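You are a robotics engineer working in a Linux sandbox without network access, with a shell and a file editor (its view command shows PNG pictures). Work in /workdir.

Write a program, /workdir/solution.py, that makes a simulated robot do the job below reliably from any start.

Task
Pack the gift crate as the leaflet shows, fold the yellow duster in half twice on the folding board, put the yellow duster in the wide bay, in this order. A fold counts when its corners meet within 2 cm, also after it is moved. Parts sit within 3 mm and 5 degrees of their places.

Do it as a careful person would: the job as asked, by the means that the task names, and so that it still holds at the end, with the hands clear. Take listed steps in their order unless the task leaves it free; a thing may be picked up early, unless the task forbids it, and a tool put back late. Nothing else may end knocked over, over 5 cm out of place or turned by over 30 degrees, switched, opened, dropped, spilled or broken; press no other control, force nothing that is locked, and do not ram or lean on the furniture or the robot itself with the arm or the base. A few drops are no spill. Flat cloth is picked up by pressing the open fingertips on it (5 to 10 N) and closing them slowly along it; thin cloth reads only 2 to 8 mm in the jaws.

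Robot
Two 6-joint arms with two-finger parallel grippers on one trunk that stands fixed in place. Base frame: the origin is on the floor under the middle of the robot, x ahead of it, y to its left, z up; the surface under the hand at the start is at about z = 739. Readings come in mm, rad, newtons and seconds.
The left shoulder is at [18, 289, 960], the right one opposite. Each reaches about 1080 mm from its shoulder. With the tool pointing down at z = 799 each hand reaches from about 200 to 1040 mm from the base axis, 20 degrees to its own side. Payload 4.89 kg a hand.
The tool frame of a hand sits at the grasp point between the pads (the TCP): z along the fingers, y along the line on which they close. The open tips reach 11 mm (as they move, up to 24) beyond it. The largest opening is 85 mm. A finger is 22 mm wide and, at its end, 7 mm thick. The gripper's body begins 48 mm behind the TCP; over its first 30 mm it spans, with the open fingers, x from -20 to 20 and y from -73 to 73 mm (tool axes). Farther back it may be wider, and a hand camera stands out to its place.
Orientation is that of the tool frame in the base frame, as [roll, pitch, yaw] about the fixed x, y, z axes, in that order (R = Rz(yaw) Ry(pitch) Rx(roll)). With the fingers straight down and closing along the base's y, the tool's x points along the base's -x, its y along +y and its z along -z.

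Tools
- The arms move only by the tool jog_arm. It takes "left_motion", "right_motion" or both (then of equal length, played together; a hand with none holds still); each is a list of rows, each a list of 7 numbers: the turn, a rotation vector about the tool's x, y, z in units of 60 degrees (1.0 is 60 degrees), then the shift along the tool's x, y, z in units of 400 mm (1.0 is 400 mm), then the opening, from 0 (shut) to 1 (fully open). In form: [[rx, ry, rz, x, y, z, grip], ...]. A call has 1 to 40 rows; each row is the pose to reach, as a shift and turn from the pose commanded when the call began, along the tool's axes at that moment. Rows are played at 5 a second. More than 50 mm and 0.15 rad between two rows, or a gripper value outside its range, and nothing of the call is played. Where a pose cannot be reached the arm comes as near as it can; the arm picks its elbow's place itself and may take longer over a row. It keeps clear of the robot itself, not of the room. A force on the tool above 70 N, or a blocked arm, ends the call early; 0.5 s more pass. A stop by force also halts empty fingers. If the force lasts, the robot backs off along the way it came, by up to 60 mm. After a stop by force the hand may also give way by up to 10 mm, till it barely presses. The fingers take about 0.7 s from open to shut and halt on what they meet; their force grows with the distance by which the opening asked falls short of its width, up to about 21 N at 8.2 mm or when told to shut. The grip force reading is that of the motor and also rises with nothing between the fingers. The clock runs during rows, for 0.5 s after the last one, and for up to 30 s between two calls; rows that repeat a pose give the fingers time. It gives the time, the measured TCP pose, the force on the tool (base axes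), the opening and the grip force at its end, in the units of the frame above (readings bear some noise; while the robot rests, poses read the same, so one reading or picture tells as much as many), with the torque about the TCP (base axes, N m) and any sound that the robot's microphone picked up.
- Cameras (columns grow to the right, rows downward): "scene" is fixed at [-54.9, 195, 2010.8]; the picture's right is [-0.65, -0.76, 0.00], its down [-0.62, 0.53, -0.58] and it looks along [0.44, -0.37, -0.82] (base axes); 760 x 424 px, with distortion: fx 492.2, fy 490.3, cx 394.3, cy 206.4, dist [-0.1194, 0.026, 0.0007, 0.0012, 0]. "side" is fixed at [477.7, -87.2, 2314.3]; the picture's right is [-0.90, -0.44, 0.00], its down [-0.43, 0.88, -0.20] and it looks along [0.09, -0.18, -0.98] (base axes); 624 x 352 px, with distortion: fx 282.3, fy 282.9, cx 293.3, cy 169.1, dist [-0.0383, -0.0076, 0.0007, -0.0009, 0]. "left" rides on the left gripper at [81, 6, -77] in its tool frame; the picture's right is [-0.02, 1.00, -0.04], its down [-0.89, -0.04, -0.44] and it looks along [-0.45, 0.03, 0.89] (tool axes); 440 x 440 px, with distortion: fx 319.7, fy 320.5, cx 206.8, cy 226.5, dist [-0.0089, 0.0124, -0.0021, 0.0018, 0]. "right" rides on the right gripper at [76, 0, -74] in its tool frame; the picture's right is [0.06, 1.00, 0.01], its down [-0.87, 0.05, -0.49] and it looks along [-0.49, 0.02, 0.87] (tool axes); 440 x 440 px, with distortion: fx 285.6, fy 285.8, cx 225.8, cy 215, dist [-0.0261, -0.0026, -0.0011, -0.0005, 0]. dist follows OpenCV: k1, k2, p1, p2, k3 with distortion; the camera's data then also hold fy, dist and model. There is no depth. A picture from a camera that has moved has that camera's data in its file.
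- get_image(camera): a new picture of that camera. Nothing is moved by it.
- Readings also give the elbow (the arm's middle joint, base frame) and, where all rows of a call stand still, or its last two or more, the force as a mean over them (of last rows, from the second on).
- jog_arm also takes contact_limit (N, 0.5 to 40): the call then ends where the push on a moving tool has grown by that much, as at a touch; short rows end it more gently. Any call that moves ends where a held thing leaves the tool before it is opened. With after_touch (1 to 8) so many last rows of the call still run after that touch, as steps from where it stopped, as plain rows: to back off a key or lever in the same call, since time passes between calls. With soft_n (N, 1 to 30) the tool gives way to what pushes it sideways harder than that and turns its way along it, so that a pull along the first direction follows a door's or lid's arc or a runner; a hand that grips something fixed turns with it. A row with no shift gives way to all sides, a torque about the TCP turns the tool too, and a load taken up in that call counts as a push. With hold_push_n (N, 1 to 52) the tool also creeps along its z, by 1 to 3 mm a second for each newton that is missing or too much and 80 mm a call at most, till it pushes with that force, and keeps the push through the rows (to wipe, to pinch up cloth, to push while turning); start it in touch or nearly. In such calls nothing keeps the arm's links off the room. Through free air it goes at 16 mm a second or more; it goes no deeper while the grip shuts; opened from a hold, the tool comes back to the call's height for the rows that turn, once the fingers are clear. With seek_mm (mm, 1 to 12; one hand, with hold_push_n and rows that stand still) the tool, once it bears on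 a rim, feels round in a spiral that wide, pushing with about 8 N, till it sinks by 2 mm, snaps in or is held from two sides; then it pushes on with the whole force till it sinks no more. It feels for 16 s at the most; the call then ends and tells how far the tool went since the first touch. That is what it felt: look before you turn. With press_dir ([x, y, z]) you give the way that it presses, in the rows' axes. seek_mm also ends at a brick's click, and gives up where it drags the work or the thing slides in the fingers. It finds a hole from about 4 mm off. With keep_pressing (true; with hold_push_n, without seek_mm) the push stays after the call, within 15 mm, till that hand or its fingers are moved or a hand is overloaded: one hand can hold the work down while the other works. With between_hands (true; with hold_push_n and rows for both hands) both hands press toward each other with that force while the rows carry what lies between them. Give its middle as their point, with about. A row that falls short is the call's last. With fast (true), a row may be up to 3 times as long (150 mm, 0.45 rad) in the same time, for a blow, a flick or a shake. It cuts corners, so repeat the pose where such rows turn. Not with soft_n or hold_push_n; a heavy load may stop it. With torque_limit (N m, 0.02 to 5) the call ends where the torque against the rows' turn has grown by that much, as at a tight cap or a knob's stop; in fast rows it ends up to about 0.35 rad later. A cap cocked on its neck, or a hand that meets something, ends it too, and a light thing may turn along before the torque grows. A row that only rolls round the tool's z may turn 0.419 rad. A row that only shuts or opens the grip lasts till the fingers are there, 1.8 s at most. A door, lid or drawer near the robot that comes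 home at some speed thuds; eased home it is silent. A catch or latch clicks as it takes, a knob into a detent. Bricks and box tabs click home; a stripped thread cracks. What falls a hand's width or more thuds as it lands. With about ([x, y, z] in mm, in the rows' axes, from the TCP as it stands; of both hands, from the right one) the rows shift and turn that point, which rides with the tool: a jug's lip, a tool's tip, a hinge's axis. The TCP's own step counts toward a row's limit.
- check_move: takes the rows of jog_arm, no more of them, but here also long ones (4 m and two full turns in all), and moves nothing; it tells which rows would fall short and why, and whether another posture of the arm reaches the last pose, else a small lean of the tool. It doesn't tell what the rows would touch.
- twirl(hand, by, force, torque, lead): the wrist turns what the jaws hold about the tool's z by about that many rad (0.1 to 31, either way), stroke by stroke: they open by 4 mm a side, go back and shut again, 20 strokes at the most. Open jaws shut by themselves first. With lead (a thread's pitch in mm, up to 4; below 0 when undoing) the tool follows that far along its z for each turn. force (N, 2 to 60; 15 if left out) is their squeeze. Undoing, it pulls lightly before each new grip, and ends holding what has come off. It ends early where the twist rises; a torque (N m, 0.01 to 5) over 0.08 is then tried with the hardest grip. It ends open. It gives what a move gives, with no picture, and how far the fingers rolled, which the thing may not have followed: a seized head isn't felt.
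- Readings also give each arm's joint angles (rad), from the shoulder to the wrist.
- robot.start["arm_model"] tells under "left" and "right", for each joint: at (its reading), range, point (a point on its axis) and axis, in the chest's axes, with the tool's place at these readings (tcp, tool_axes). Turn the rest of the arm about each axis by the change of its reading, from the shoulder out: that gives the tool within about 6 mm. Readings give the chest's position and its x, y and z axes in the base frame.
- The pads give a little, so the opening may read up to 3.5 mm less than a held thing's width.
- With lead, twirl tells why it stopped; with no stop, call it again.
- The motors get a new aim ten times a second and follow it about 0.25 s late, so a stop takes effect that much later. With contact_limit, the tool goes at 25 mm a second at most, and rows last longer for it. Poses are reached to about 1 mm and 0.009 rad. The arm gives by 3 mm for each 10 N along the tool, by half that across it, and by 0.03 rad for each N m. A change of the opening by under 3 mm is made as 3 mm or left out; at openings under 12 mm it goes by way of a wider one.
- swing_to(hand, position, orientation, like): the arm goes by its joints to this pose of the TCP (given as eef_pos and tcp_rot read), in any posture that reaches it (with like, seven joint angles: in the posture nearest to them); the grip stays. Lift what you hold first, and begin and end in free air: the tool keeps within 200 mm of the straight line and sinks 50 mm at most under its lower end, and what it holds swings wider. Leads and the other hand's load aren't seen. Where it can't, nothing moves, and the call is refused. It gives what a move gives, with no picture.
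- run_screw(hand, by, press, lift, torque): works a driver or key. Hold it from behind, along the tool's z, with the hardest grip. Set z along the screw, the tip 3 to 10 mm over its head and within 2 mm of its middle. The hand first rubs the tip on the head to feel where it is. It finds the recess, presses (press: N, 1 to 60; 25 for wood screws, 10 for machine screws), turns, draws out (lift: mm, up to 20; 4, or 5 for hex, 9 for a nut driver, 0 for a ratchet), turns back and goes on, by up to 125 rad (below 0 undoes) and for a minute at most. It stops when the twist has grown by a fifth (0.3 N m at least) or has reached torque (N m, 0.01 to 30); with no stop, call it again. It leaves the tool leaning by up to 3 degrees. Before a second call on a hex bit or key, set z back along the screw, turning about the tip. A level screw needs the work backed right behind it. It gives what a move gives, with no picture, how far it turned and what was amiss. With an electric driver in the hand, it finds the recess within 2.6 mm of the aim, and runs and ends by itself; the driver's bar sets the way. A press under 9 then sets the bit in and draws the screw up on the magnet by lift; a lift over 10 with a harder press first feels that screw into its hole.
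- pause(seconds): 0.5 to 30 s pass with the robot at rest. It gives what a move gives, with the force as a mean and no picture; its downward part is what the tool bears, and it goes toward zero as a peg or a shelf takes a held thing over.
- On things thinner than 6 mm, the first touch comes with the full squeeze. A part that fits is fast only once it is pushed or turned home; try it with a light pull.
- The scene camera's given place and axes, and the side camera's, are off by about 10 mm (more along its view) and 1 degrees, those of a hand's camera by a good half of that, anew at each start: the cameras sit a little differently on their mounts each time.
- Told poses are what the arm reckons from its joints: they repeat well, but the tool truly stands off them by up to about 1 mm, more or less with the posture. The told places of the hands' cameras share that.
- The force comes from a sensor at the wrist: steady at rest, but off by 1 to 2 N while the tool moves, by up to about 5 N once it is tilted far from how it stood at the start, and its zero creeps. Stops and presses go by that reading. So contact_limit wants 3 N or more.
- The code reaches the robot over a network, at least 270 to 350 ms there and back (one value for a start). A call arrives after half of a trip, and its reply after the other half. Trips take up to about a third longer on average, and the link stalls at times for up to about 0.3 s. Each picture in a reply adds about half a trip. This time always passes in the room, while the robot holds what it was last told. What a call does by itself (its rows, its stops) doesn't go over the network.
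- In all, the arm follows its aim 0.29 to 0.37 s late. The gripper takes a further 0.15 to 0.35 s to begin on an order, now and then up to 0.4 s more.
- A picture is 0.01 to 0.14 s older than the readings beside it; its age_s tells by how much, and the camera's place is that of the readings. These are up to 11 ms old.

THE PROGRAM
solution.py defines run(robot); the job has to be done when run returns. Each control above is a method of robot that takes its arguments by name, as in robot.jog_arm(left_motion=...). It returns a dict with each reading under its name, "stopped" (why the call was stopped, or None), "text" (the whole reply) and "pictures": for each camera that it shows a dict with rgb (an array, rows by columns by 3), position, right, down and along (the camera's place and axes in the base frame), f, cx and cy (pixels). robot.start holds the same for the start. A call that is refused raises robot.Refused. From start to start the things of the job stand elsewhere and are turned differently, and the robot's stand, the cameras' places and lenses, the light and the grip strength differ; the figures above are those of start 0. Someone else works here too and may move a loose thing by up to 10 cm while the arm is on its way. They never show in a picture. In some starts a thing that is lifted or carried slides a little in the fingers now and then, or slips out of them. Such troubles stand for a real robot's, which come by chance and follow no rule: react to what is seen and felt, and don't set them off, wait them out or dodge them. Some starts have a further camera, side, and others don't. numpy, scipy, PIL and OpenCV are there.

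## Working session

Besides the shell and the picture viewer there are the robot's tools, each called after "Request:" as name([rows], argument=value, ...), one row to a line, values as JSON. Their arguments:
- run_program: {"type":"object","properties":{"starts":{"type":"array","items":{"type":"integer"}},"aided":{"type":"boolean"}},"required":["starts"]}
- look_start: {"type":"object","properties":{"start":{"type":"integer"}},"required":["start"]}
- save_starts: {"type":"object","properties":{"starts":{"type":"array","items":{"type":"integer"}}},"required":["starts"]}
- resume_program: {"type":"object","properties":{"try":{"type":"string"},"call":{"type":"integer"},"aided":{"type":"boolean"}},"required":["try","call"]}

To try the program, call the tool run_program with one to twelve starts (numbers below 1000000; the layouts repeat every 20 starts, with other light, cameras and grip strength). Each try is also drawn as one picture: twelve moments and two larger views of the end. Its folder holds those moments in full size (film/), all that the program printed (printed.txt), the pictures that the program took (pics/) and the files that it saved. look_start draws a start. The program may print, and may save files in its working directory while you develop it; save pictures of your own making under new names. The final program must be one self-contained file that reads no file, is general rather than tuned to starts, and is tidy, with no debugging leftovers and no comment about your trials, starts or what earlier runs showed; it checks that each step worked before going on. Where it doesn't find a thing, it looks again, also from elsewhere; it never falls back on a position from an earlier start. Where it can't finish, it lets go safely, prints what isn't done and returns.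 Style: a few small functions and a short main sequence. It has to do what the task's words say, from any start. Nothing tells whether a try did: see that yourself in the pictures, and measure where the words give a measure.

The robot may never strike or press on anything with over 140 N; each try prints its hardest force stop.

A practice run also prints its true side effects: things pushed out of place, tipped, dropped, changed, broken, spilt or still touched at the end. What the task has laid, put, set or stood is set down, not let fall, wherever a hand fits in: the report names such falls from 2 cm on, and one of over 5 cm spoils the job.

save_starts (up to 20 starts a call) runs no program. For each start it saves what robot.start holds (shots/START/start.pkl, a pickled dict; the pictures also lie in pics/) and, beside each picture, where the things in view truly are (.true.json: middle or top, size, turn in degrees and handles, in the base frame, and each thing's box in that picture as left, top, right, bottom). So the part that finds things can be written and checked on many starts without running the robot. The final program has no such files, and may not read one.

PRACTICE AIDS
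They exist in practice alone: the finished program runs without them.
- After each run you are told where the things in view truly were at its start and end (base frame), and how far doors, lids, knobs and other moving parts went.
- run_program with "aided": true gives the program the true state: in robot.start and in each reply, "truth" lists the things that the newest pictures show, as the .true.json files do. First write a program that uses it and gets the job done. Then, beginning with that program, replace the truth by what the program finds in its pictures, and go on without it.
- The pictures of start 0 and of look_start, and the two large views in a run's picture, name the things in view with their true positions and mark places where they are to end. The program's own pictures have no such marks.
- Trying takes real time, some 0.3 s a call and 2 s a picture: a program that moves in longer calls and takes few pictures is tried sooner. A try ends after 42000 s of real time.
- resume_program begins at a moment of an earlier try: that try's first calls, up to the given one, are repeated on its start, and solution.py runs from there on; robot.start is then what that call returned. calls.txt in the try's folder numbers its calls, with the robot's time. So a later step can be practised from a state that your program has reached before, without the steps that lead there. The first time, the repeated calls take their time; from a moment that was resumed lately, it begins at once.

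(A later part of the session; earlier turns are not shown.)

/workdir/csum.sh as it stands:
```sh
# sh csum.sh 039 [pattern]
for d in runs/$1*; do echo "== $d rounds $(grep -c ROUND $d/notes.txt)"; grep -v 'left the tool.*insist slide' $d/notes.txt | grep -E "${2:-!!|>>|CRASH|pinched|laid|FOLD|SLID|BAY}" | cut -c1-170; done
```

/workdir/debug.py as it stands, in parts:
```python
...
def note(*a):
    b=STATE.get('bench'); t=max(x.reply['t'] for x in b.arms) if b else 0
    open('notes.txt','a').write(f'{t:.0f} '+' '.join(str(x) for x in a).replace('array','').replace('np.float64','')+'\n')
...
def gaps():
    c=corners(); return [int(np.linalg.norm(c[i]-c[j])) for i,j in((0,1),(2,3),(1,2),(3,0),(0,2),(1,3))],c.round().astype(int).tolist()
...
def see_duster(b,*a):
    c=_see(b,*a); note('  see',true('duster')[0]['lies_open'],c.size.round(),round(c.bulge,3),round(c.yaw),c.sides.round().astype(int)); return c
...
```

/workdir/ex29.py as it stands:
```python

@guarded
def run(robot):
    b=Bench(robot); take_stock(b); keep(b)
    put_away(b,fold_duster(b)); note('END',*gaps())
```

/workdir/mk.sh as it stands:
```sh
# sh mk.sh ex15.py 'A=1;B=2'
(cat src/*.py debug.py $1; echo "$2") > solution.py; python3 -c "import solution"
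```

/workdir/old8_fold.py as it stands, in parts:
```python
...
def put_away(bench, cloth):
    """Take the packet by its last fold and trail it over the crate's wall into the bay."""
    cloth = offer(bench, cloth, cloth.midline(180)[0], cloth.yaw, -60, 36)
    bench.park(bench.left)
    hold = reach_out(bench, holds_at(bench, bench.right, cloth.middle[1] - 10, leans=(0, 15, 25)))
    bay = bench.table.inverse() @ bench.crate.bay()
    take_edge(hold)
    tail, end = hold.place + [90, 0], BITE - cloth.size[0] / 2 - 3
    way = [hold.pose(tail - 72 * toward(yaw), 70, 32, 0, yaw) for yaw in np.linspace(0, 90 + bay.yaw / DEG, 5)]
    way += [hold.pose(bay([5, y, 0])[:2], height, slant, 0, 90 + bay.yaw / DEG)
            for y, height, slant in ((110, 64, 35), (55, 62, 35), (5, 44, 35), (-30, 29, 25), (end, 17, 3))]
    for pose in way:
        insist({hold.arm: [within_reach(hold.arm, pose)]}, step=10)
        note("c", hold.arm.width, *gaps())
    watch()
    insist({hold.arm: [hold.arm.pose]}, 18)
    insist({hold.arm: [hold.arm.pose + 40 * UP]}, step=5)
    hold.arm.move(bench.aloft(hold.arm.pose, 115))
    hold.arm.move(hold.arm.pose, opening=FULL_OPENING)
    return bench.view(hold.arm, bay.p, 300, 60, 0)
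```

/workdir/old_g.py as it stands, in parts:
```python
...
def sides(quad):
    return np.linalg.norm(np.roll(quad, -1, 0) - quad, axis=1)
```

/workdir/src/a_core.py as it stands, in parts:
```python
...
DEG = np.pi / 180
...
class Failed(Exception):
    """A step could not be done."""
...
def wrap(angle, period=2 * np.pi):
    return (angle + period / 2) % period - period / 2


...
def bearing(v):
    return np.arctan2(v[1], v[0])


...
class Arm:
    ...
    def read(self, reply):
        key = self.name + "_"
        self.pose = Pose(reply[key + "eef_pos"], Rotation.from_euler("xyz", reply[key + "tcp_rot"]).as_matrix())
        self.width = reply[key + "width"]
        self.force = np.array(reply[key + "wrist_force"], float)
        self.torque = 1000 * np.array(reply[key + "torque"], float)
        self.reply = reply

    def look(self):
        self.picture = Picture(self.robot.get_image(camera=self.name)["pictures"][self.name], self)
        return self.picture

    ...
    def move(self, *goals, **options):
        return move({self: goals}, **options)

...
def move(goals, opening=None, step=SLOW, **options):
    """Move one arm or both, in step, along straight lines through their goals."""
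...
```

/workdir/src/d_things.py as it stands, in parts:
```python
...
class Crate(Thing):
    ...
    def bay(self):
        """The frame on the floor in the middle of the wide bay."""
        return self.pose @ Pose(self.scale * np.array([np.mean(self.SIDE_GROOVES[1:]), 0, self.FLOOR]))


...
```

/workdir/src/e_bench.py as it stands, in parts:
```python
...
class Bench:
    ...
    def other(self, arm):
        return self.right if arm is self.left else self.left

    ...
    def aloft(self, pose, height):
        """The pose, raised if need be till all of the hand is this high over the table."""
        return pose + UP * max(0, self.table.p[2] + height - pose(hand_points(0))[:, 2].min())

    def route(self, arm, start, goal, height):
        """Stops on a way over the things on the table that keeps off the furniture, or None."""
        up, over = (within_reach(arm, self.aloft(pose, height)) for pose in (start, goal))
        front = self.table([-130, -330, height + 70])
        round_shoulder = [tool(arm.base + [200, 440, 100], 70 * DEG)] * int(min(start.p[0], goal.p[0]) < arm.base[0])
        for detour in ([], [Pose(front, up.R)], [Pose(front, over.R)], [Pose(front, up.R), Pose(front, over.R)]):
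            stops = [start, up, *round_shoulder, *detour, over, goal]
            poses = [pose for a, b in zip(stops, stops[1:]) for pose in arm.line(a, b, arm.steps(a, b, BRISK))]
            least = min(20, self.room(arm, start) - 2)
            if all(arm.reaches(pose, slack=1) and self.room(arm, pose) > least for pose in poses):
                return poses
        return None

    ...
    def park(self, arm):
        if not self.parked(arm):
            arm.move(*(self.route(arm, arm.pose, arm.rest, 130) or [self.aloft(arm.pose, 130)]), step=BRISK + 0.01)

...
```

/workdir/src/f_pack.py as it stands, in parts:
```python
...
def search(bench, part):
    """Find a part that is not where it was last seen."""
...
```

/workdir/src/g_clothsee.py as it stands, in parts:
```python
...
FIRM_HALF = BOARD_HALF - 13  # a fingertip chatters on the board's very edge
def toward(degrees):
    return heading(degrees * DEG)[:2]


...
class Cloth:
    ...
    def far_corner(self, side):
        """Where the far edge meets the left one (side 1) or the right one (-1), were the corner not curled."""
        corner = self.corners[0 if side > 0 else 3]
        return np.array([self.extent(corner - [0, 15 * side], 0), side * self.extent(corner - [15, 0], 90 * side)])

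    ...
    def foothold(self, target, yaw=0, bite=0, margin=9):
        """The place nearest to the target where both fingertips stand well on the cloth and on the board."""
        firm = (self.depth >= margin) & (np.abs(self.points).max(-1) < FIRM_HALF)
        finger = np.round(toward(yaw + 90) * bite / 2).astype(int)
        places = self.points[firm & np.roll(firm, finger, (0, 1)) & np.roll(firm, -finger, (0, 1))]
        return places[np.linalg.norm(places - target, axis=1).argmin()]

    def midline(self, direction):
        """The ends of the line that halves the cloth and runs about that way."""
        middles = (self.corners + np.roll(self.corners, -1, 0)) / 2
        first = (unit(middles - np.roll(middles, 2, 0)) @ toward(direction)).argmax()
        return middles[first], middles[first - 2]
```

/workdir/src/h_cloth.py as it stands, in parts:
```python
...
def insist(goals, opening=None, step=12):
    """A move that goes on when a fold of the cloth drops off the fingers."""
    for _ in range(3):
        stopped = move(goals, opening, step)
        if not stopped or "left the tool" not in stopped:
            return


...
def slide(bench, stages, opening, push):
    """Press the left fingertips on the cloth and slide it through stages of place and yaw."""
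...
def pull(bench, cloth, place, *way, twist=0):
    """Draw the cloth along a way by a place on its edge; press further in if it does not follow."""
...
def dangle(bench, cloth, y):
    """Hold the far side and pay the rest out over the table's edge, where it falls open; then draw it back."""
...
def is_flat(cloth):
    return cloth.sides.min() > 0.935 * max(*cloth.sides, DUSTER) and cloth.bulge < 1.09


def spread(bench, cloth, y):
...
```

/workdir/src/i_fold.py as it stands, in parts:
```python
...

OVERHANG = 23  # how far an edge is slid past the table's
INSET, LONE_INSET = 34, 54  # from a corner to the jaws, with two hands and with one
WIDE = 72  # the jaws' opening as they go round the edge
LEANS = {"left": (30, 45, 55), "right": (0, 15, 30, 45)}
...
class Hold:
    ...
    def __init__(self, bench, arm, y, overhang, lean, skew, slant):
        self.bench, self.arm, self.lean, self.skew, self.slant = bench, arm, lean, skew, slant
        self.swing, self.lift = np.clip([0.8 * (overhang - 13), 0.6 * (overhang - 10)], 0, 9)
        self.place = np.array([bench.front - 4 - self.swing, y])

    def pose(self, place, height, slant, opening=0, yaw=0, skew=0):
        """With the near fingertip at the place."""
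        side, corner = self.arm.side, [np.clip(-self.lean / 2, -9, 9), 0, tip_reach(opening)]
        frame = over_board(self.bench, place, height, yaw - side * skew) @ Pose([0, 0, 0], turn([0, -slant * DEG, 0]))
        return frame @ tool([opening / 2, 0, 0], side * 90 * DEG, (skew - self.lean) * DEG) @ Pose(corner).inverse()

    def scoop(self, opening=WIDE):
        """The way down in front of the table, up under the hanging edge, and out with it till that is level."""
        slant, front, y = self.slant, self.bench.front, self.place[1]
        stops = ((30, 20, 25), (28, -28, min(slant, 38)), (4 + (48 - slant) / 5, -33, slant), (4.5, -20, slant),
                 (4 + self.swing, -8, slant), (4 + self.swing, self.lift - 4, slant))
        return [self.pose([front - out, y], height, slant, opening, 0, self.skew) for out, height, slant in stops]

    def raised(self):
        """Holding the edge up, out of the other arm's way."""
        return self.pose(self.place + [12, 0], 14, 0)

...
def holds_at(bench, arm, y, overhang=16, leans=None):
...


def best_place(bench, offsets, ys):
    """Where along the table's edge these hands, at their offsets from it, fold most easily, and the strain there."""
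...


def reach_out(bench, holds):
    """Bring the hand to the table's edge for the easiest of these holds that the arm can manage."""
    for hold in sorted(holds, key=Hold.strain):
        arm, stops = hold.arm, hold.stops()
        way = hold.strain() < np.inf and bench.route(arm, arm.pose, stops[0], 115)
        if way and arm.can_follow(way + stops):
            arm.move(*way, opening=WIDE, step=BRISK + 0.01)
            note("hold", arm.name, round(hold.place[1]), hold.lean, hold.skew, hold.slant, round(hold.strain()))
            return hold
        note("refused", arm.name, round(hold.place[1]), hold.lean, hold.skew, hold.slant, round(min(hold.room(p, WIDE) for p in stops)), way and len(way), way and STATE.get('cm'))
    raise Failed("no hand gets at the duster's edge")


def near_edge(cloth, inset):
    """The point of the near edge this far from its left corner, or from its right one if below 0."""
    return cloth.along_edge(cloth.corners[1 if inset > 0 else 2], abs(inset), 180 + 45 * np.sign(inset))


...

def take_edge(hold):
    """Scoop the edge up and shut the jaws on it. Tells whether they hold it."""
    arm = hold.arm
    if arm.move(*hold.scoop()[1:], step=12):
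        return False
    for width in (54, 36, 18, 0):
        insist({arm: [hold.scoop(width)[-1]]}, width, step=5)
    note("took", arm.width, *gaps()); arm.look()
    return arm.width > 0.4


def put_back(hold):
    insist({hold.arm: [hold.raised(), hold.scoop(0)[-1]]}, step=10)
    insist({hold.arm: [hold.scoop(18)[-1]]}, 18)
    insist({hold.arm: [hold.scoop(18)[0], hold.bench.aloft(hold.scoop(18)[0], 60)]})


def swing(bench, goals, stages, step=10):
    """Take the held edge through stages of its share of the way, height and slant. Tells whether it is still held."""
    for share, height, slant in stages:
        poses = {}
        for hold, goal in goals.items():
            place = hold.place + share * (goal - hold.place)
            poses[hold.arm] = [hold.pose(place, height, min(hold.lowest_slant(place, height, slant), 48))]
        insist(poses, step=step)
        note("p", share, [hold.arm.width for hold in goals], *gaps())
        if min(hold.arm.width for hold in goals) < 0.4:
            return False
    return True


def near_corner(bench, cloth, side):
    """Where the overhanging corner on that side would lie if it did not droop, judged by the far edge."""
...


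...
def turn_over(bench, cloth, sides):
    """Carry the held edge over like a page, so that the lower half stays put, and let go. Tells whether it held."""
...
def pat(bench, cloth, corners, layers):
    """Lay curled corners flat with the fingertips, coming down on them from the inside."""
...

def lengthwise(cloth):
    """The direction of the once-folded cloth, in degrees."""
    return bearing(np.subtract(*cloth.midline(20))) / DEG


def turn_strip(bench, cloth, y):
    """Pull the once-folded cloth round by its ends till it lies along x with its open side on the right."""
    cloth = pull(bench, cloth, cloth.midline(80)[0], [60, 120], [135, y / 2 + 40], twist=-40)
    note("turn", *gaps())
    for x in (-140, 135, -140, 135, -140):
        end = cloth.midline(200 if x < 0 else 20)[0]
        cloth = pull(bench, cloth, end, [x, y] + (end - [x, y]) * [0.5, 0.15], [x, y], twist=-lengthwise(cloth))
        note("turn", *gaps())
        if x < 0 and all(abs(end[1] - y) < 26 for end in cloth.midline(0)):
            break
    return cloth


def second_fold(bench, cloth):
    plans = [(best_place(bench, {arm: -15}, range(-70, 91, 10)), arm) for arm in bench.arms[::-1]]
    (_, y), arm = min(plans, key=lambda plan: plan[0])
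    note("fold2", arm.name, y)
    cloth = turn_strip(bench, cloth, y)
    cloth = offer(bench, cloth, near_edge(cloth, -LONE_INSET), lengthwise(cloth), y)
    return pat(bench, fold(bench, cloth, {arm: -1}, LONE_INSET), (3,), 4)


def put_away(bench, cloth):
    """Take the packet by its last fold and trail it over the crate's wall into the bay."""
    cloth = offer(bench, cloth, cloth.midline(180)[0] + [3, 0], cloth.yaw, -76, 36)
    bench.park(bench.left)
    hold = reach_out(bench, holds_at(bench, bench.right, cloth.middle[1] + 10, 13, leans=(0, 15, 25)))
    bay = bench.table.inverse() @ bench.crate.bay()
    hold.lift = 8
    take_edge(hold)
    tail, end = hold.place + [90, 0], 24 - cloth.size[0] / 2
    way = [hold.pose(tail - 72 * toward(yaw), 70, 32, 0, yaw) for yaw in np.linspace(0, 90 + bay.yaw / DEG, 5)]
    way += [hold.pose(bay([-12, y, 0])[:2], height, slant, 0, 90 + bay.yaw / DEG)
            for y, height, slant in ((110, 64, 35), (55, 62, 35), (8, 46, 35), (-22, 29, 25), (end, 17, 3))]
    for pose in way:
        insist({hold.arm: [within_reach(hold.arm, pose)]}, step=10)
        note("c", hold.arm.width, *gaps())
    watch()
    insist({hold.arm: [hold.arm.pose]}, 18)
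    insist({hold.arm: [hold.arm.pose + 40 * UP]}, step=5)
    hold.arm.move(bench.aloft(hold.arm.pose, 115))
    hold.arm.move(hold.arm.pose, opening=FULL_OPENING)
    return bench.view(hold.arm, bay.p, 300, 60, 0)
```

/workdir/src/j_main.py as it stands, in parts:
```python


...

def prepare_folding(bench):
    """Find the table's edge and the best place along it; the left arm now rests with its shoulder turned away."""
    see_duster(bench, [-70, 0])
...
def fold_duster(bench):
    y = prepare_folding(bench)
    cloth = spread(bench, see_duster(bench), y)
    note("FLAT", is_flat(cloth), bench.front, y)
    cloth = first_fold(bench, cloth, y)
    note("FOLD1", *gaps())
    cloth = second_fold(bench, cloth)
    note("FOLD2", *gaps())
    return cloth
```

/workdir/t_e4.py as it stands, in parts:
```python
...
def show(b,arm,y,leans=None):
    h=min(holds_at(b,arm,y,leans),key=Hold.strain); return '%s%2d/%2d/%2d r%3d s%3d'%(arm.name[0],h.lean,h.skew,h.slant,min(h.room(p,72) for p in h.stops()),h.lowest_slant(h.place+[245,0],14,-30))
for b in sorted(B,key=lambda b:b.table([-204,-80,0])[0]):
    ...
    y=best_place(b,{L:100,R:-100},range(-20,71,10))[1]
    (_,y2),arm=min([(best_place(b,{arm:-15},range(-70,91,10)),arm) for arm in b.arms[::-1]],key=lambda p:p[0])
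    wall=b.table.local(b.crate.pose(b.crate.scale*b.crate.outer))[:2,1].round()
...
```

```bash
cd /workdir && sh csum.sh 068 'CRASH|FOLD|END|PUT|!!| over | took|hold |FLAT|fold2' | cut -c1-190
```

```text
== runs/068_start10 rounds 3
316 FLAT True -204.5 10
337 over [25.  6.]
356 over [24.  6.]
375 over [22. 10.]
385 hold right -90 0 0 48 -24
395 took 1.6 [255, 256, 255, 262, 370, 357] [[-227, -119, 13], [-209, 136, 1], [47, 131, 5], [35, -125, 7]]
402 hold left 103 45 15 48 -24
413 took 1.6 [254, 256, 254, 244, 357, 356] [[-208, -118, 31], [-208, 136, 11], [47, 131, 5], [35, -125, 7]]
462 FOLD1 [254, 256, 6, 12, 253, 256] [[43, -119, 16], [65, 134, 7], [71, 133, 5], [34, -121, 8]]
462 fold2 right 10
527 over [22.]
537 hold right 0 30 15 40 -11
547 took 1.9 [248, 253, 7, 10, 251, 250] [[-218, -56, 20], [31, -47, 8], [33, -54, 5], [-220, -48, 15]]
590 FOLD2 [5, 9, 7, 7, 2, 5] [[58, -54, 6], [58, -49, 6], [58, -56, 5], [53, -49, 9]]
622 hold right -71 0 0 48 -14
632 took 11.5 [4, 9, 7, 6, 3, 6] [[-106, -143, 6], [-105, -139, 6], [-105, -146, 5], [-111, -140, 9]]
662 END [2, 10, 7, 12, 7, 11] [[-35, -223, 8], [-36, -226, 7], [-29, -227, 6], [-31, -235, 11]]
== runs/068_start14 rounds 1
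196 !! left None [0.66 0.03 7.32] press slide
219 FLAT True -205.0 50
237 over [19. 11.]
246 hold right -51 45 30 48 -11
256 took 1.6 [249, 256, 255, 249, 361, 352] [[33, -87, 6], [-216, -79, 16], [-216, 175, -10], [40, 163, 7]]
263 hold left 142 45 15 48 -24
274 took 1.6 [243, 256, 254, 249, 361, 347] [[33, -86, 6], [-209, -80, 22], [-218, 174, 12], [38, 164, 7]]
323 FOLD1 [5, 6, 256, 256, 259, 253] [[43, -88, 6], [47, -85, 7], [51, 172, 8], [45, 168, 7]]
323 fold2 left 80
374 !! left None [ 0.14 -0.15  7.04] press slide
386 over [17.]
391 hold left 72 45 0 48 -22
401 took 2.1 [5, 6, 259, 258, 260, 256] [[-224, 20, 4], [-222, 19, 9], [37, 16, 9], [35, 22, 6]]
438 FOLD2 [3, 5, 9, 9, 6, 12] [[47, 18, 9], [50, 17, 8], [41, 16, 7], [39, 21, 6]]
470 hold right -67 25 0 40 17
480 took 3.6 [4, 7, 4, 7, 2, 9] [[-110, -142, 9], [-106, -140, 8], [-110, -142, 7], [-114, -135, 6]]
510 END [3, 1, 5, 6, 7, 4] [[-11, -240, 10], [-13, -237, 9], [-18, -237, 9], [-17, -238, 8]]
== runs/068_start15 rounds 1
221 FLAT True -205.0 10
246 over [15. 17.]
256 hold right -90 0 0 48 -19
266 took 1.6 [249, 253, 253, 255, 363, 351] [[36, -122, 5], [-213, -115, 8], [-219, 137, -11], [34, 134, 6]]
274 hold left 105 55 30 48 -19
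284 took 1.6 [236, 251, 247, 257, 360, 342] [[37, -122, 5], [-199, -116, 21], [-220, 131, 21], [32, 136, 6]]
334 FOLD1 [6, 10, 255, 261, 259, 257] [[41, -123, 5], [40, -119, 10], [43, 136, 6], [33, 138, 5]]
334 fold2 right 10
401 over [20.]
411 hold right 2 45 30 48 -21
421 took 2.0 [25, 10, 241, 261, 256, 246] [[-225, -48, 10], [-208, -43, 29], [32, -56, 6], [37, -46, 6]]
465 FOLD2 [6, 7, 7, 14, 11, 10] [[48, -55, 10], [43, -54, 5], [36, -53, 6], [37, -46, 5]]
495 hold right -69 0 0 48 -14
505 took 4.0 [4, 8, 2, 10, 5, 7] [[-107, -141, 11], [-108, -139, 7], [-110, -140, 6], [-109, -132, 5]]
536 END [7, 4, 4, 12, 9, 5] [[-21, -234, 12], [-26, -231, 8], [-26, -227, 7], [-30, -229, 6]]
== runs/068_start16 rounds 1
220 FLAT True -205.0 60
268 over [14. 21.]
277 hold right -46 0 0 48 -23
287 took 10.4 [255, 258, 253, 262, 365, 361] [[31, -78, 5], [-225, -71, 7], [-228, 182, -6], [30, 185, 6]]
295 hold left 149 55 15 48 -2
305 took 1.7 [236, 257, 244, 262, 360, 346] [[32, -77, 5], [-203, -70, 36], [-227, 173, 23], [29, 185, 5]]
316 !! right stopped in row 5 (right hand): the held thing left the tool; the commanded pose is now the measured one [ 0.4  -0.43  0.18] insist swing
316 !! left stopped in row 5 (right hand): the held thing left the tool; the commanded pose is now the measured one [-0.05 -0.29 -0.34] insist swing
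355 FOLD1 [65, 45, 238, 261, 250, 261] [[21, -76, 5], [-40, -54, 10], [29, 174, 2], [73, 181, 7]]
355 fold2 right 10
422 over [19.]
432 hold right -20 0 0 48 -24
441 took 1.7 [65, 47, 243, 266, 253, 267] [[-230, -66, -1], [-222, -2, 14], [20, -28, 6], [36, -72, 8]]
482 FOLD2 [136, 52, 124, 19, 48, 153] [[23, -66, 18], [-90, 11, 21], [30, -20, 6], [39, -71, 8]]
515 hold right -67 0 0 48 -19
526 took 4.8 [124, 53, 122, 29, 53, 150] [[-126, -152, 17], [-223, -74, 21], [-105, -104, 6], [-98, -157, 8]]
556 END [137, 56, 132, 28, 64, 157] [[-4, -266, 14], [-98, -366, 9], [-62, -239, 7], [-5, -238, 11]]
== runs/068_start17 rounds 2
232 FLAT True -204.5 20
249 over [14. 17.]
258 hold right -75 30 0 48 -28
268 took 1.7 [254, 258, 254, 250, 367, 352] [[37, -107, 5], [-218, -101, 8], [-222, 153, -11], [36, 143, 5]]
276 hold left 121 55 30 48 -19
286 took 1.7 [238, 254, 248, 252, 360, 340] [[37, -107, 5], [-201, -100, 26], [-218, 147, 23], [35, 145, 5]]
334 FOLD1 [10, 8, 255, 259, 264, 250] [[48, -112, 5], [47, -103, 11], [41, 152, 7], [34, 147, 6]]
334 fold2 right 10
394 over [21.]
404 hold right 0 30 0 48 -30
415 took 2.0 [15, 5, 255, 263, 265, 253] [[-229, -52, 1], [-219, -47, 12], [37, -52, 8], [34, -47, 6]]
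457 FOLD2 [13, 7, 10, 15, 16, 4] [[35, -51, 19], [36, -45, 7], [45, -52, 6], [39, -47, 5]]
487 hold right -68 25 15 48 -26
498 took 3.2 [33, 6, 9, 33, 34, 4] [[-125, -153, 19], [-107, -128, 7], [-99, -135, 6], [-104, -131, 5]]
528 END [46, 8, 8, 44, 46, 3] [[4, -283, 16], [-23, -247, 8], [-16, -242, 6], [-22, -249, 5]]
== runs/068_start18 rounds 1
214 FLAT True -204.0 40
231 over [17. 18.]
241 hold right -57 45 15 48 -18
251 took 0.0 [230, 253, 255, 251, 364, 335] [[35, -89, 5], [-195, -85, 0], [-222, 169, -14], [31, 163, 5]]
251 PUT BACK
268 over [18. 19.]
278 hold right -60 45 15 48 -17
289 took 0.0 [233, 253, 254, 251, 364, 336] [[35, -89, 5], [-198, -84, 0], [-222, 169, -14], [31, 163, 5]]
289 PUT BACK
306 over [18. 19.]
316 hold right -62 45 15 48 -17
326 took 0.0 [235, 254, 257, 251, 364, 340] [[35, -89, 5], [-200, -88, 5], [-223, 168, -14], [31, 163, 5]]
326 PUT BACK
343 CRASH [('run', 1829), ('fold_duster', 1710), ('first_fold', 1643), ('fold', 1621)] Failed("the duster's edge does not stay in the jaws")
== runs/068_start19 rounds 1
212 FLAT True -204.5 10
231 over [13. 19.]
240 hold right -92 30 0 48 -30
250 took 0.0 [246, 254, 255, 256, 366, 349] [[40, -119, 5], [-207, -118, 0], [-222, 136, -13], [32, 137, 6]]
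250 PUT BACK
252 !! right stopped in row 6 (right hand): the held thing left the tool; the commanded pose is now the measured one [21.92 -0.88 17.28] insist put_back
268 over [13. 19.]
277 hold right -92 30 0 48 -30
286 took 1.5 [253, 254, 255, 256, 366, 354] [[40, -119, 5], [-214, -119, 7], [-222, 136, -13], [32, 137, 6]]
294 hold left 104 45 0 48 -22
304 took 1.5 [241, 257, 250, 256, 364, 346] [[40, -119, 5], [-202, -118, 22], [-225, 131, 17], [32, 137, 6]]
352 FOLD1 [6, 10, 258, 260, 262, 256] [[45, -121, 5], [46, -117, 10], [44, 141, 6], [34, 139, 5]]
352 fold2 right 10
414 over [21.]
424 hold right 0 45 30 48 -21
434 took 2.0 [11, 7, 252, 261, 261, 252] [[-227, -51, 11], [-218, -50, 18], [34, -57, 6], [34, -50, 5]]
476 FOLD2 [4, 6, 5, 13, 9, 9] [[45, -57, 9], [41, -56, 7], [36, -56, 6], [34, -50, 5]]
505 hold right -69 25 0 48 -24
516 took 3.2 [2, 6, 2, 8, 5, 6] [[-107, -141, 9], [-109, -141, 7], [-111, -142, 6], [-113, -136, 5]]
545 END [3, 26, 78, 100, 81, 98] [[-31, -224, 8], [-34, -224, 6], [-112, -220, 6], [-131, -239, 6]]
== runs/068_start2 rounds 2
257 FLAT True -204.5 -20
306 over [21.  6.]
324 over [21. 11.]
334 hold right -109 45 30 40 32
345 took 1.7 [255, 259, 249, 253, 367, 352] [[32, -155, 6], [-222, -132, 12], [-213, 118, 4], [45, 98, 6]]
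354 hold left 88 55 15 48 -2
364 took 1.7 [246, 239, 244, 252, 352, 343] [[32, -149, 6], [-213, -131, 25], [-202, 113, 16], [37, 104, 6]]
414 FOLD1 [12, 13, 253, 260, 252, 260] [[47, -153, 6], [39, -153, 16], [44, 100, 6], [33, 108, 7]]
414 fold2 left 80
478 over [20.]
478 CRASH [('run', 1829), ('fold_duster', 1712), ('second_fold', 1670), ('fold', 1607), ('reach_out', 1516)] Failed("no hand gets at the duster's edge")
== runs/068_start63 rounds 1
228 FLAT True -204.5 40
247 over [20. 13.]
256 hold right -63 30 15 40 1
267 took 1.7 [254, 259, 254, 254, 365, 357] [[34, -99, 4], [-221, -87, 14], [-217, 167, -7], [43, 155, 5]]
275 hold left 133 45 0 48 -22
284 took 1.7 [243, 260, 253, 254, 364, 349] [[34, -99, 4], [-208, -87, 27], [-218, 165, 10], [43, 155, 5]]
334 FOLD1 [7, 1, 253, 260, 259, 254] [[42, -101, 4], [43, -95, 9], [47, 159, 6], [48, 160, 5]]
334 fold2 right -40
431 over [20.]
441 hold right -50 30 15 40 0
453 took 2.0 [12, 1, 253, 260, 259, 254] [[-223, -101, -3], [-217, -101, 8], [36, -101, 6], [37, -102, 5]]
496 FOLD2 [8, 2, 7, 11, 11, 7] [[44, -104, 14], [45, -103, 6], [38, -102, 5], [38, -104, 4]]
526 hold right -69 25 15 40 -10
536 took 3.1 [8, 1, 3, 10, 9, 4] [[-107, -140, 14], [-106, -138, 6], [-107, -141, 5], [-109, -142, 4]]
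567 END [7, 34, 29, 67, 36, 61] [[-72, -206, 5], [-79, -205, 6], [-108, -206, 5], [-137, -224, 5]]
== runs/068_start8 rounds 4
361 FLAT True -205.5 30
380 over [25.  8.]
394 !! left stopped in row 4 (left hand): the held thing left the tool; the commanded pose is now the measured one [-0.85  0.92 -3.61] press slide
408 over [26.  7.]
418 !! left stopped in row 4 (left hand): the held thing left the tool; the commanded pose is now the measured one [ 1.01  0.75 -1.17] press slide
429 over [26.  6.]
460 hold right -62 45 15 40 9
470 took 1.6 [248, 258, 253, 253, 366, 349] [[-227, -88, 16], [-208, 159, 1], [45, 156, 6], [25, -102, 6]]
478 hold left 126 45 0 48 -22
488 took 1.6 [251, 257, 257, 241, 358, 352] [[-214, -90, 28], [-211, 160, 6], [46, 156, 6], [26, -101, 6]]
539 FOLD1 [256, 261, 11, 11, 265, 251] [[24, -97, 17], [67, 155, 10], [73, 164, 6], [25, -93, 6]]
539 fold2 right -10
641 over [16.]
651 hold right -17 45 30 40 25
661 took 2.0 [241, 259, 13, 21, 254, 246] [[-214, -67, 35], [26, -68, 10], [39, -71, 6], [-221, -70, 15]]
704 FOLD2 [13, 8, 8, 13, 5, 8] [[45, -72, 6], [32, -66, 8], [39, -71, 6], [32, -75, 10]]
738 hold right -71 25 15 40 25
748 took 10.4 [12, 11, 8, 16, 5, 8] [[-103, -138, 6], [-115, -136, 8], [-108, -141, 6], [-117, -143, 10]]
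780 END [16, 66, 32, 24, 49, 36] [[-84, -218, 7], [-99, -225, 7], [-131, -234, 7], [-64, -233, 7]]
```

```bash
cd /workdir && cp src/i_fold.py old9_fold.py && python3 - <<'EOF'
import re
s=open('src/i_fold.py').read()
def rep(a,b):
    global s
    assert s.count(a)==1,(s.count(a),a)
    s=s.replace(a,b)
def repdef(name,new):
    global s
    m=re.search(r'^def '+name+r'\(.*?(?=^def |\Z)',s,re.S|re.M); assert m,name
    s=s[:m.start()]+(new.strip('\n')+'\n\n\n' if new else '')+s[m.end():]
rep("OVERHANG = 23  # how far an edge is slid past the table's\n","")
rep("np.clip([0.8 * (overhang - 13), 0.6 * (overhang - 10)], 0, 9)","np.clip([0.4 * (overhang - 13), 0.4 * (overhang - 9)], 0, 8)")
rep('''    raise Failed("no hand gets at the duster's edge")''','    return None')
rep('that the arm can manage."""','that the arm can manage, if any."""')
repdef('near_edge','')
repdef('offer','''
def offer(bench, cloth, edge, yaw, goal, overshoot, opening):
    """Slide the cloth out of this yaw till a point of its edge is at the goal's x and its middle at the goal's y.

    Going too far and back takes along a corner that has dug in on the way.
    """
    ahead = 6 - FIRM_HALF + overshoot - goal[0] + (edge - cloth.centre) @ toward(yaw)
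    grip = cloth.foothold(cloth.centre + ahead * toward(yaw), yaw, opening + 8)
    x = goal[0] + (grip - edge) @ toward(yaw)
    xs = (grip[0] + x - overshoot) / 2, x - overshoot, x
    note("edge", edge, round(yaw))
    return slide(bench, [(grip, yaw)] + [([x, goal[1]], 0) for x in xs], opening, 12)
''')
repdef('take_edge','''
def take_edge(hold):
    """Scoop the edge up and shut the jaws on it, further out if the hem stands on end. Tells whether they hold it."""
    arm = hold.arm
    if arm.move(*hold.scoop()[1:], step=12):
        return False
    for width in (54, 36, 18, 0):
        insist({arm: [hold.scoop(width)[-1]]}, width, step=5)
    if arm.width > 7:
        note("ON END", arm.width); arm.look()
        insist({arm: [hold.scoop(22)[-1]]}, 22, step=5)
        hold.place[0] -= 8
        for width in (22, 0):
            insist({arm: [hold.scoop(width)[-1]]}, width, step=5)
    note("took", arm.width, *gaps()); arm.look()
    return THIN < arm.width < 7
''')
rep('''        self.swing, self.lift = np.clip(''','''        further, self.lift = np.clip(''')
rep("bench.front - 4 - self.swing, y]","bench.front - 4 - further, y]")
rep('''        slant, front, y = self.slant, self.bench.front, self.place[1]''','''        slant, front, (x, y) = self.slant, self.bench.front, self.place''')
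rep("(4 + self.swing, -8, slant), (4 + self.swing, self.lift - 4, slant))","(front - x, -8, slant), (front - x, self.lift - 4, slant))")
rep("WIDE = 72  # the jaws' opening as they go round the edge","WIDE, THIN = 72, 1.1  # the jaws' opening as they go round the edge, and the least with cloth between them")
rep("for hold in goals) < 0.4:","for hold in goals) < THIN:")
repdef('trim','''
def present(bench, cloth, sides, overhang, y):
    """Lay the cloth square to the table's edge at this y, till its near corners on these sides jut out so far."""
    for _ in range(3):
        far, near = cloth.midline(0)
        yaw = bearing(far - near if len(sides) == 1 else cloth.far_corner(1) - cloth.far_corner(-1)) / DEG
        yaw = wrap(yaw, 90)
        edge = np.mean([cloth.far_corner(side) for side in sides], 0) - (bench.duster - 2) * toward(yaw)
        cloth = offer(bench, cloth, edge, yaw, [bench.front - overhang, y], 35, 72)
        overhangs = np.array([bench.front - near_corner(bench, cloth, side)[0] for side in sides])
        note("over", overhangs.round(), *gaps())
        if np.abs(overhangs - overhang).max() < 8:
            break
    return cloth


def take_corners(bench, cloth, sides, inset):
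    """Each arm takes the near edge this far from the corner on its side. Returns the holds and their sides, or None."""
    holds = {}
    bench.park(bench.other(next(iter(sides))))
    for arm, side in sides.items():
        x, y = near_corner(bench, cloth, side)
        hold = reach_out(bench, holds_at(bench, arm, y - side * inset, bench.front - x))
        if hold:
            holds[hold] = side
        if not hold or not take_edge(hold):
            put_back(bench, holds)
            return None
        insist({arm: [hold.raised()]}, step=8)
    return holds
''')
repdef('put_back','''
def put_back(bench, holds):
    note("PUT BACK")
    for hold in reversed(holds):
        insist({hold.arm: [hold.raised(), hold.scoop(0)[-1]]}, step=10)
        insist({hold.arm: [hold.scoop(18)[-1]]}, 18)
        insist({hold.arm: [hold.scoop(18)[0], bench.aloft(hold.scoop(18)[0], 60)]})
        bench.park(hold.arm)
''')
repdef('fold','''
def fold(bench, cloth, y, sides, inset):
    """Lay the near edge on the far one, with each arm at the corner on its side, 1 or -1. Tells whether it held."""
    for shift, overhang in ((0, 17), (18, 21), (-18, 21), (36, 17), (-36, 24)):
        cloth = present(bench, cloth, sides.values(), overhang, y + shift)
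        holds = take_corners(bench, cloth, sides, inset)
        if holds and turn_over(bench, cloth, holds):
            return True
        if holds:
            insist({hold.arm: [hold.pose(hold.place + [x, 0], x, 20) for x in (100, 50)] for hold in holds})
            put_back(bench, holds)
            return False
        cloth = see_duster(bench, [-50, y])
    raise Failed("the duster's edge is not to be had")
''')
repdef('first_fold','''
def first_fold(bench, y):
    for _ in range(3):
        cloth = spread(bench, see_duster(bench), y)
        note("FLAT", is_flat(cloth), bench.front, y)
        bench.duster = np.sqrt(cloth.area)
        if abs(cloth.centre[1] - y) > 15:
            cloth = dangle(bench, cloth, y)
        if fold(bench, cloth, (cloth.centre[1] + y) / 2, {bench.right: -1, bench.left: 1}, INSET):
            return pat(bench, see_duster(bench, [-50, y]), (3, 0), 2)
    raise Failed("the duster's edge does not stay in the jaws")
''')
repdef('lengthwise','''
def lengthwise(cloth):
    """The direction of the once-folded cloth, in degrees."""
    return bearing(np.subtract(*cloth.midline(-20))) / DEG
''')
repdef('turn_strip','''
def turn_strip(bench, cloth, y):
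    """Pull the once-folded cloth round by its ends till it lies along x with its open side on the left."""
    cloth = pull(bench, cloth, cloth.midline(-80)[0], [60, cloth.centre[1] - 95], [135, y / 2 - 30], twist=40)
    note("turn", *gaps())
    for x in (-140, 135, -140, 135, -140):
        end = cloth.midline(160 if x < 0 else -20)[0]
        cloth = pull(bench, cloth, end, [x, y] + (end - [x, y]) * [0.5, 0.15], [x, y], twist=-lengthwise(cloth))
        note("turn", *gaps())
        if x < 0 and all(abs(end[1] - y) < 26 for end in cloth.midline(0)):
            break
    return cloth
''')
repdef('second_fold','''
def second_fold(bench, cloth):
    plans = [(best_place(bench, {arm: 11}, range(-70, 91, 10)), arm) for arm in bench.arms[::-1]]
    (_, y), arm = min(plans, key=lambda plan: plan[0])
    note("fold2", arm.name, y)
    if not fold(bench, turn_strip(bench, cloth, y), y, {arm: 1}, LONE_INSET):
        raise Failed("the duster's edge does not stay in the jaws")
    return pat(bench, see_duster(bench, [-50, y]), (0,), 4)
''')
rep("cloth = offer(bench, cloth, cloth.midline(180)[0] + [3, 0], cloth.yaw, -76, 36)","cloth = offer(bench, cloth, cloth.midline(180)[0], cloth.yaw, [bench.front - 26, -60], 0, 36)")
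rep("cloth.middle[1] + 10, 13,","cloth.middle[1] - 10, 13,")
rep("bay([-12, y, 0])","bay([5, y, 0])")
open('src/i_fold.py','w').write(s.rstrip('\n')+'\n')
s=open('src/j_main.py').read()
rep('''    y = prepare_folding(bench)
    cloth = spread(bench, see_duster(bench), y)
    note("FLAT", is_flat(cloth), bench.front, y)
    cloth = first_fold(bench, cloth, y)
''','''    cloth = first_fold(bench, prepare_folding(bench))
''')
open('src/j_main.py','w').write(s)
EOF
grep -n "10 + wrap" src/g_clothsee.py; sed -i 's/holds_at(b,arm,y,leans)/holds_at(b,arm,y,leans=leans)/; s/{arm:-15}/{arm:11}/; s/y2-15/y2+11/' t_e4.py; sh mk.sh ex29.py '' && timeout 550 python3 t_e4.py
```

```text
48:        self.middle, self.yaw = np.array(middle), 10 + wrap(angle - 10, 90)
 2 -20 l45/ 0/48 r 18 s-30 r30/15/40 r  9 s-10 |  80 l45/ 0/48 r 18 s-30 | r15/ 0/40 r  7 s 15 [-175. -205.] 6
 3  40 l45/ 0/48 r 18 s-30 r30/15/40 r 15 s-30 | -60 r30/15/40 r 15 s-30 | r25/15/40 r 23 s-30 [-163. -213.] 6
 8  30 l45/ 0/48 r 18 s-30 r30/15/40 r 19 s  0 |  90 l55/15/48 r 13 s-30 | r25/15/40 r 19 s  5 [-166. -201.] 6
18  50 l55/15/48 r 13 s-30 r45/15/48 r 18 s-25 | -70 r45/15/48 r 19 s-25 | r25/15/40 r 30 s-10 [-219. -161.] 6
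10  10 l45/15/48 r 26 s-30 r 0/ 0/48 r 36 s-25 |  10 r30/15/40 r 24 s-30 | r 0/ 0/48 r 37 s-20 [-195. -184.] 7
16  60 l55/15/48 r 13 s-30 r 0/ 0/48 r 19 s-30 |  10 r 0/ 0/48 r 22 s-25 | r 0/ 0/48 r 17 s-30 [-197. -219.] 6
 5  20 l45/15/48 r 26 s-30 r30/15/40 r 19 s  0 |  90 l45/ 0/48 r 18 s-30 | r25/15/40 r 26 s  5 [-178. -178.] 7
 9  50 l45/15/48 r 26 s-30 r45/15/48 r 23 s  0 |  70 l55/15/48 r 13 s-30 | r25/15/40 r 30 s 10 [-181. -165.] 7
11  10 l55/30/48 r 23 s-30 r 0/ 0/48 r 26 s-30 |  10 r 0/ 0/48 r 32 s-30 | r 0/ 0/48 r 28 s-30 [-166. -183.] 7
12   0 l45/15/48 r 25 s-30 r30/15/40 r 22 s -5 |  70 l45/ 0/48 r 18 s-30 | r25/15/40 r 32 s  5 [-181. -224.] 7
 4  20 l55/30/48 r 23 s-30 r 0/ 0/48 r 19 s-25 |  10 r30/15/40 r 26 s-30 | r 0/ 0/48 r 19 s-20 [-168. -238.] 6
14  50 l45/15/48 r 26 s-30 r45/30/48 r 28 s-15 |  60 l55/30/48 r 23 s-30 | r25/ 0/40 r 28 s  0 [-187. -220.] 7
13   0 l45/15/48 r 26 s-30 r30/ 0/48 r 20 s 25 |  20 l45/ 0/48 r 18 s-30 | r25/ 0/40 r 38 s 40 [-198. -209.] 7
15  40 l45/ 0/48 r 18 s-30 r45/30/48 r 25 s-30 |  10 r45/30/48 r 28 s-30 | r15/15/48 r 17 s-30 [-204. -187.] 8
 6  10 l45/ 0/48 r 17 s-30 r 0/ 0/48 r 31 s-30 |  10 r45/30/48 r 27 s-30 | r 0/ 0/48 r 34 s-25 [-208. -214.] 8
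17  20 l55/30/48 r 23 s-30 r30/15/48 r 20 s-30 |  10 r30/ 0/48 r 28 s-30 | r25/15/48 r 17 s-30 [-195. -242.] 8
 1  20 l45/15/48 r 26 s-30 r30/ 0/48 r 23 s-30 |  10 r30/ 0/48 r 25 s-30 | r25/ 0/48 r 24 s-30 [-181. -181.] 9
 0  10 l45/15/48 r 26 s-30 r30/ 0/48 r 27 s-30 |  10 l45/15/48 r 23 s-30 | r25/ 0/48 r 28 s-30 [-173. -231.] 9
19  20 l45/15/48 r 22 s-30 r30/ 0/48 r 21 s-30 |  10 r45/30/48 r 34 s-30 | r25/ 0/48 r 32 s-25 [-171. -214.] 9
 7  10 l30/ 0/48 r 37 s-30 r30/ 0/48 r 21 s-30 |  10 l30/ 0/48 r 37 s-30 | r25/ 0/48 r 32 s-30 [-175. -180.] 9
```

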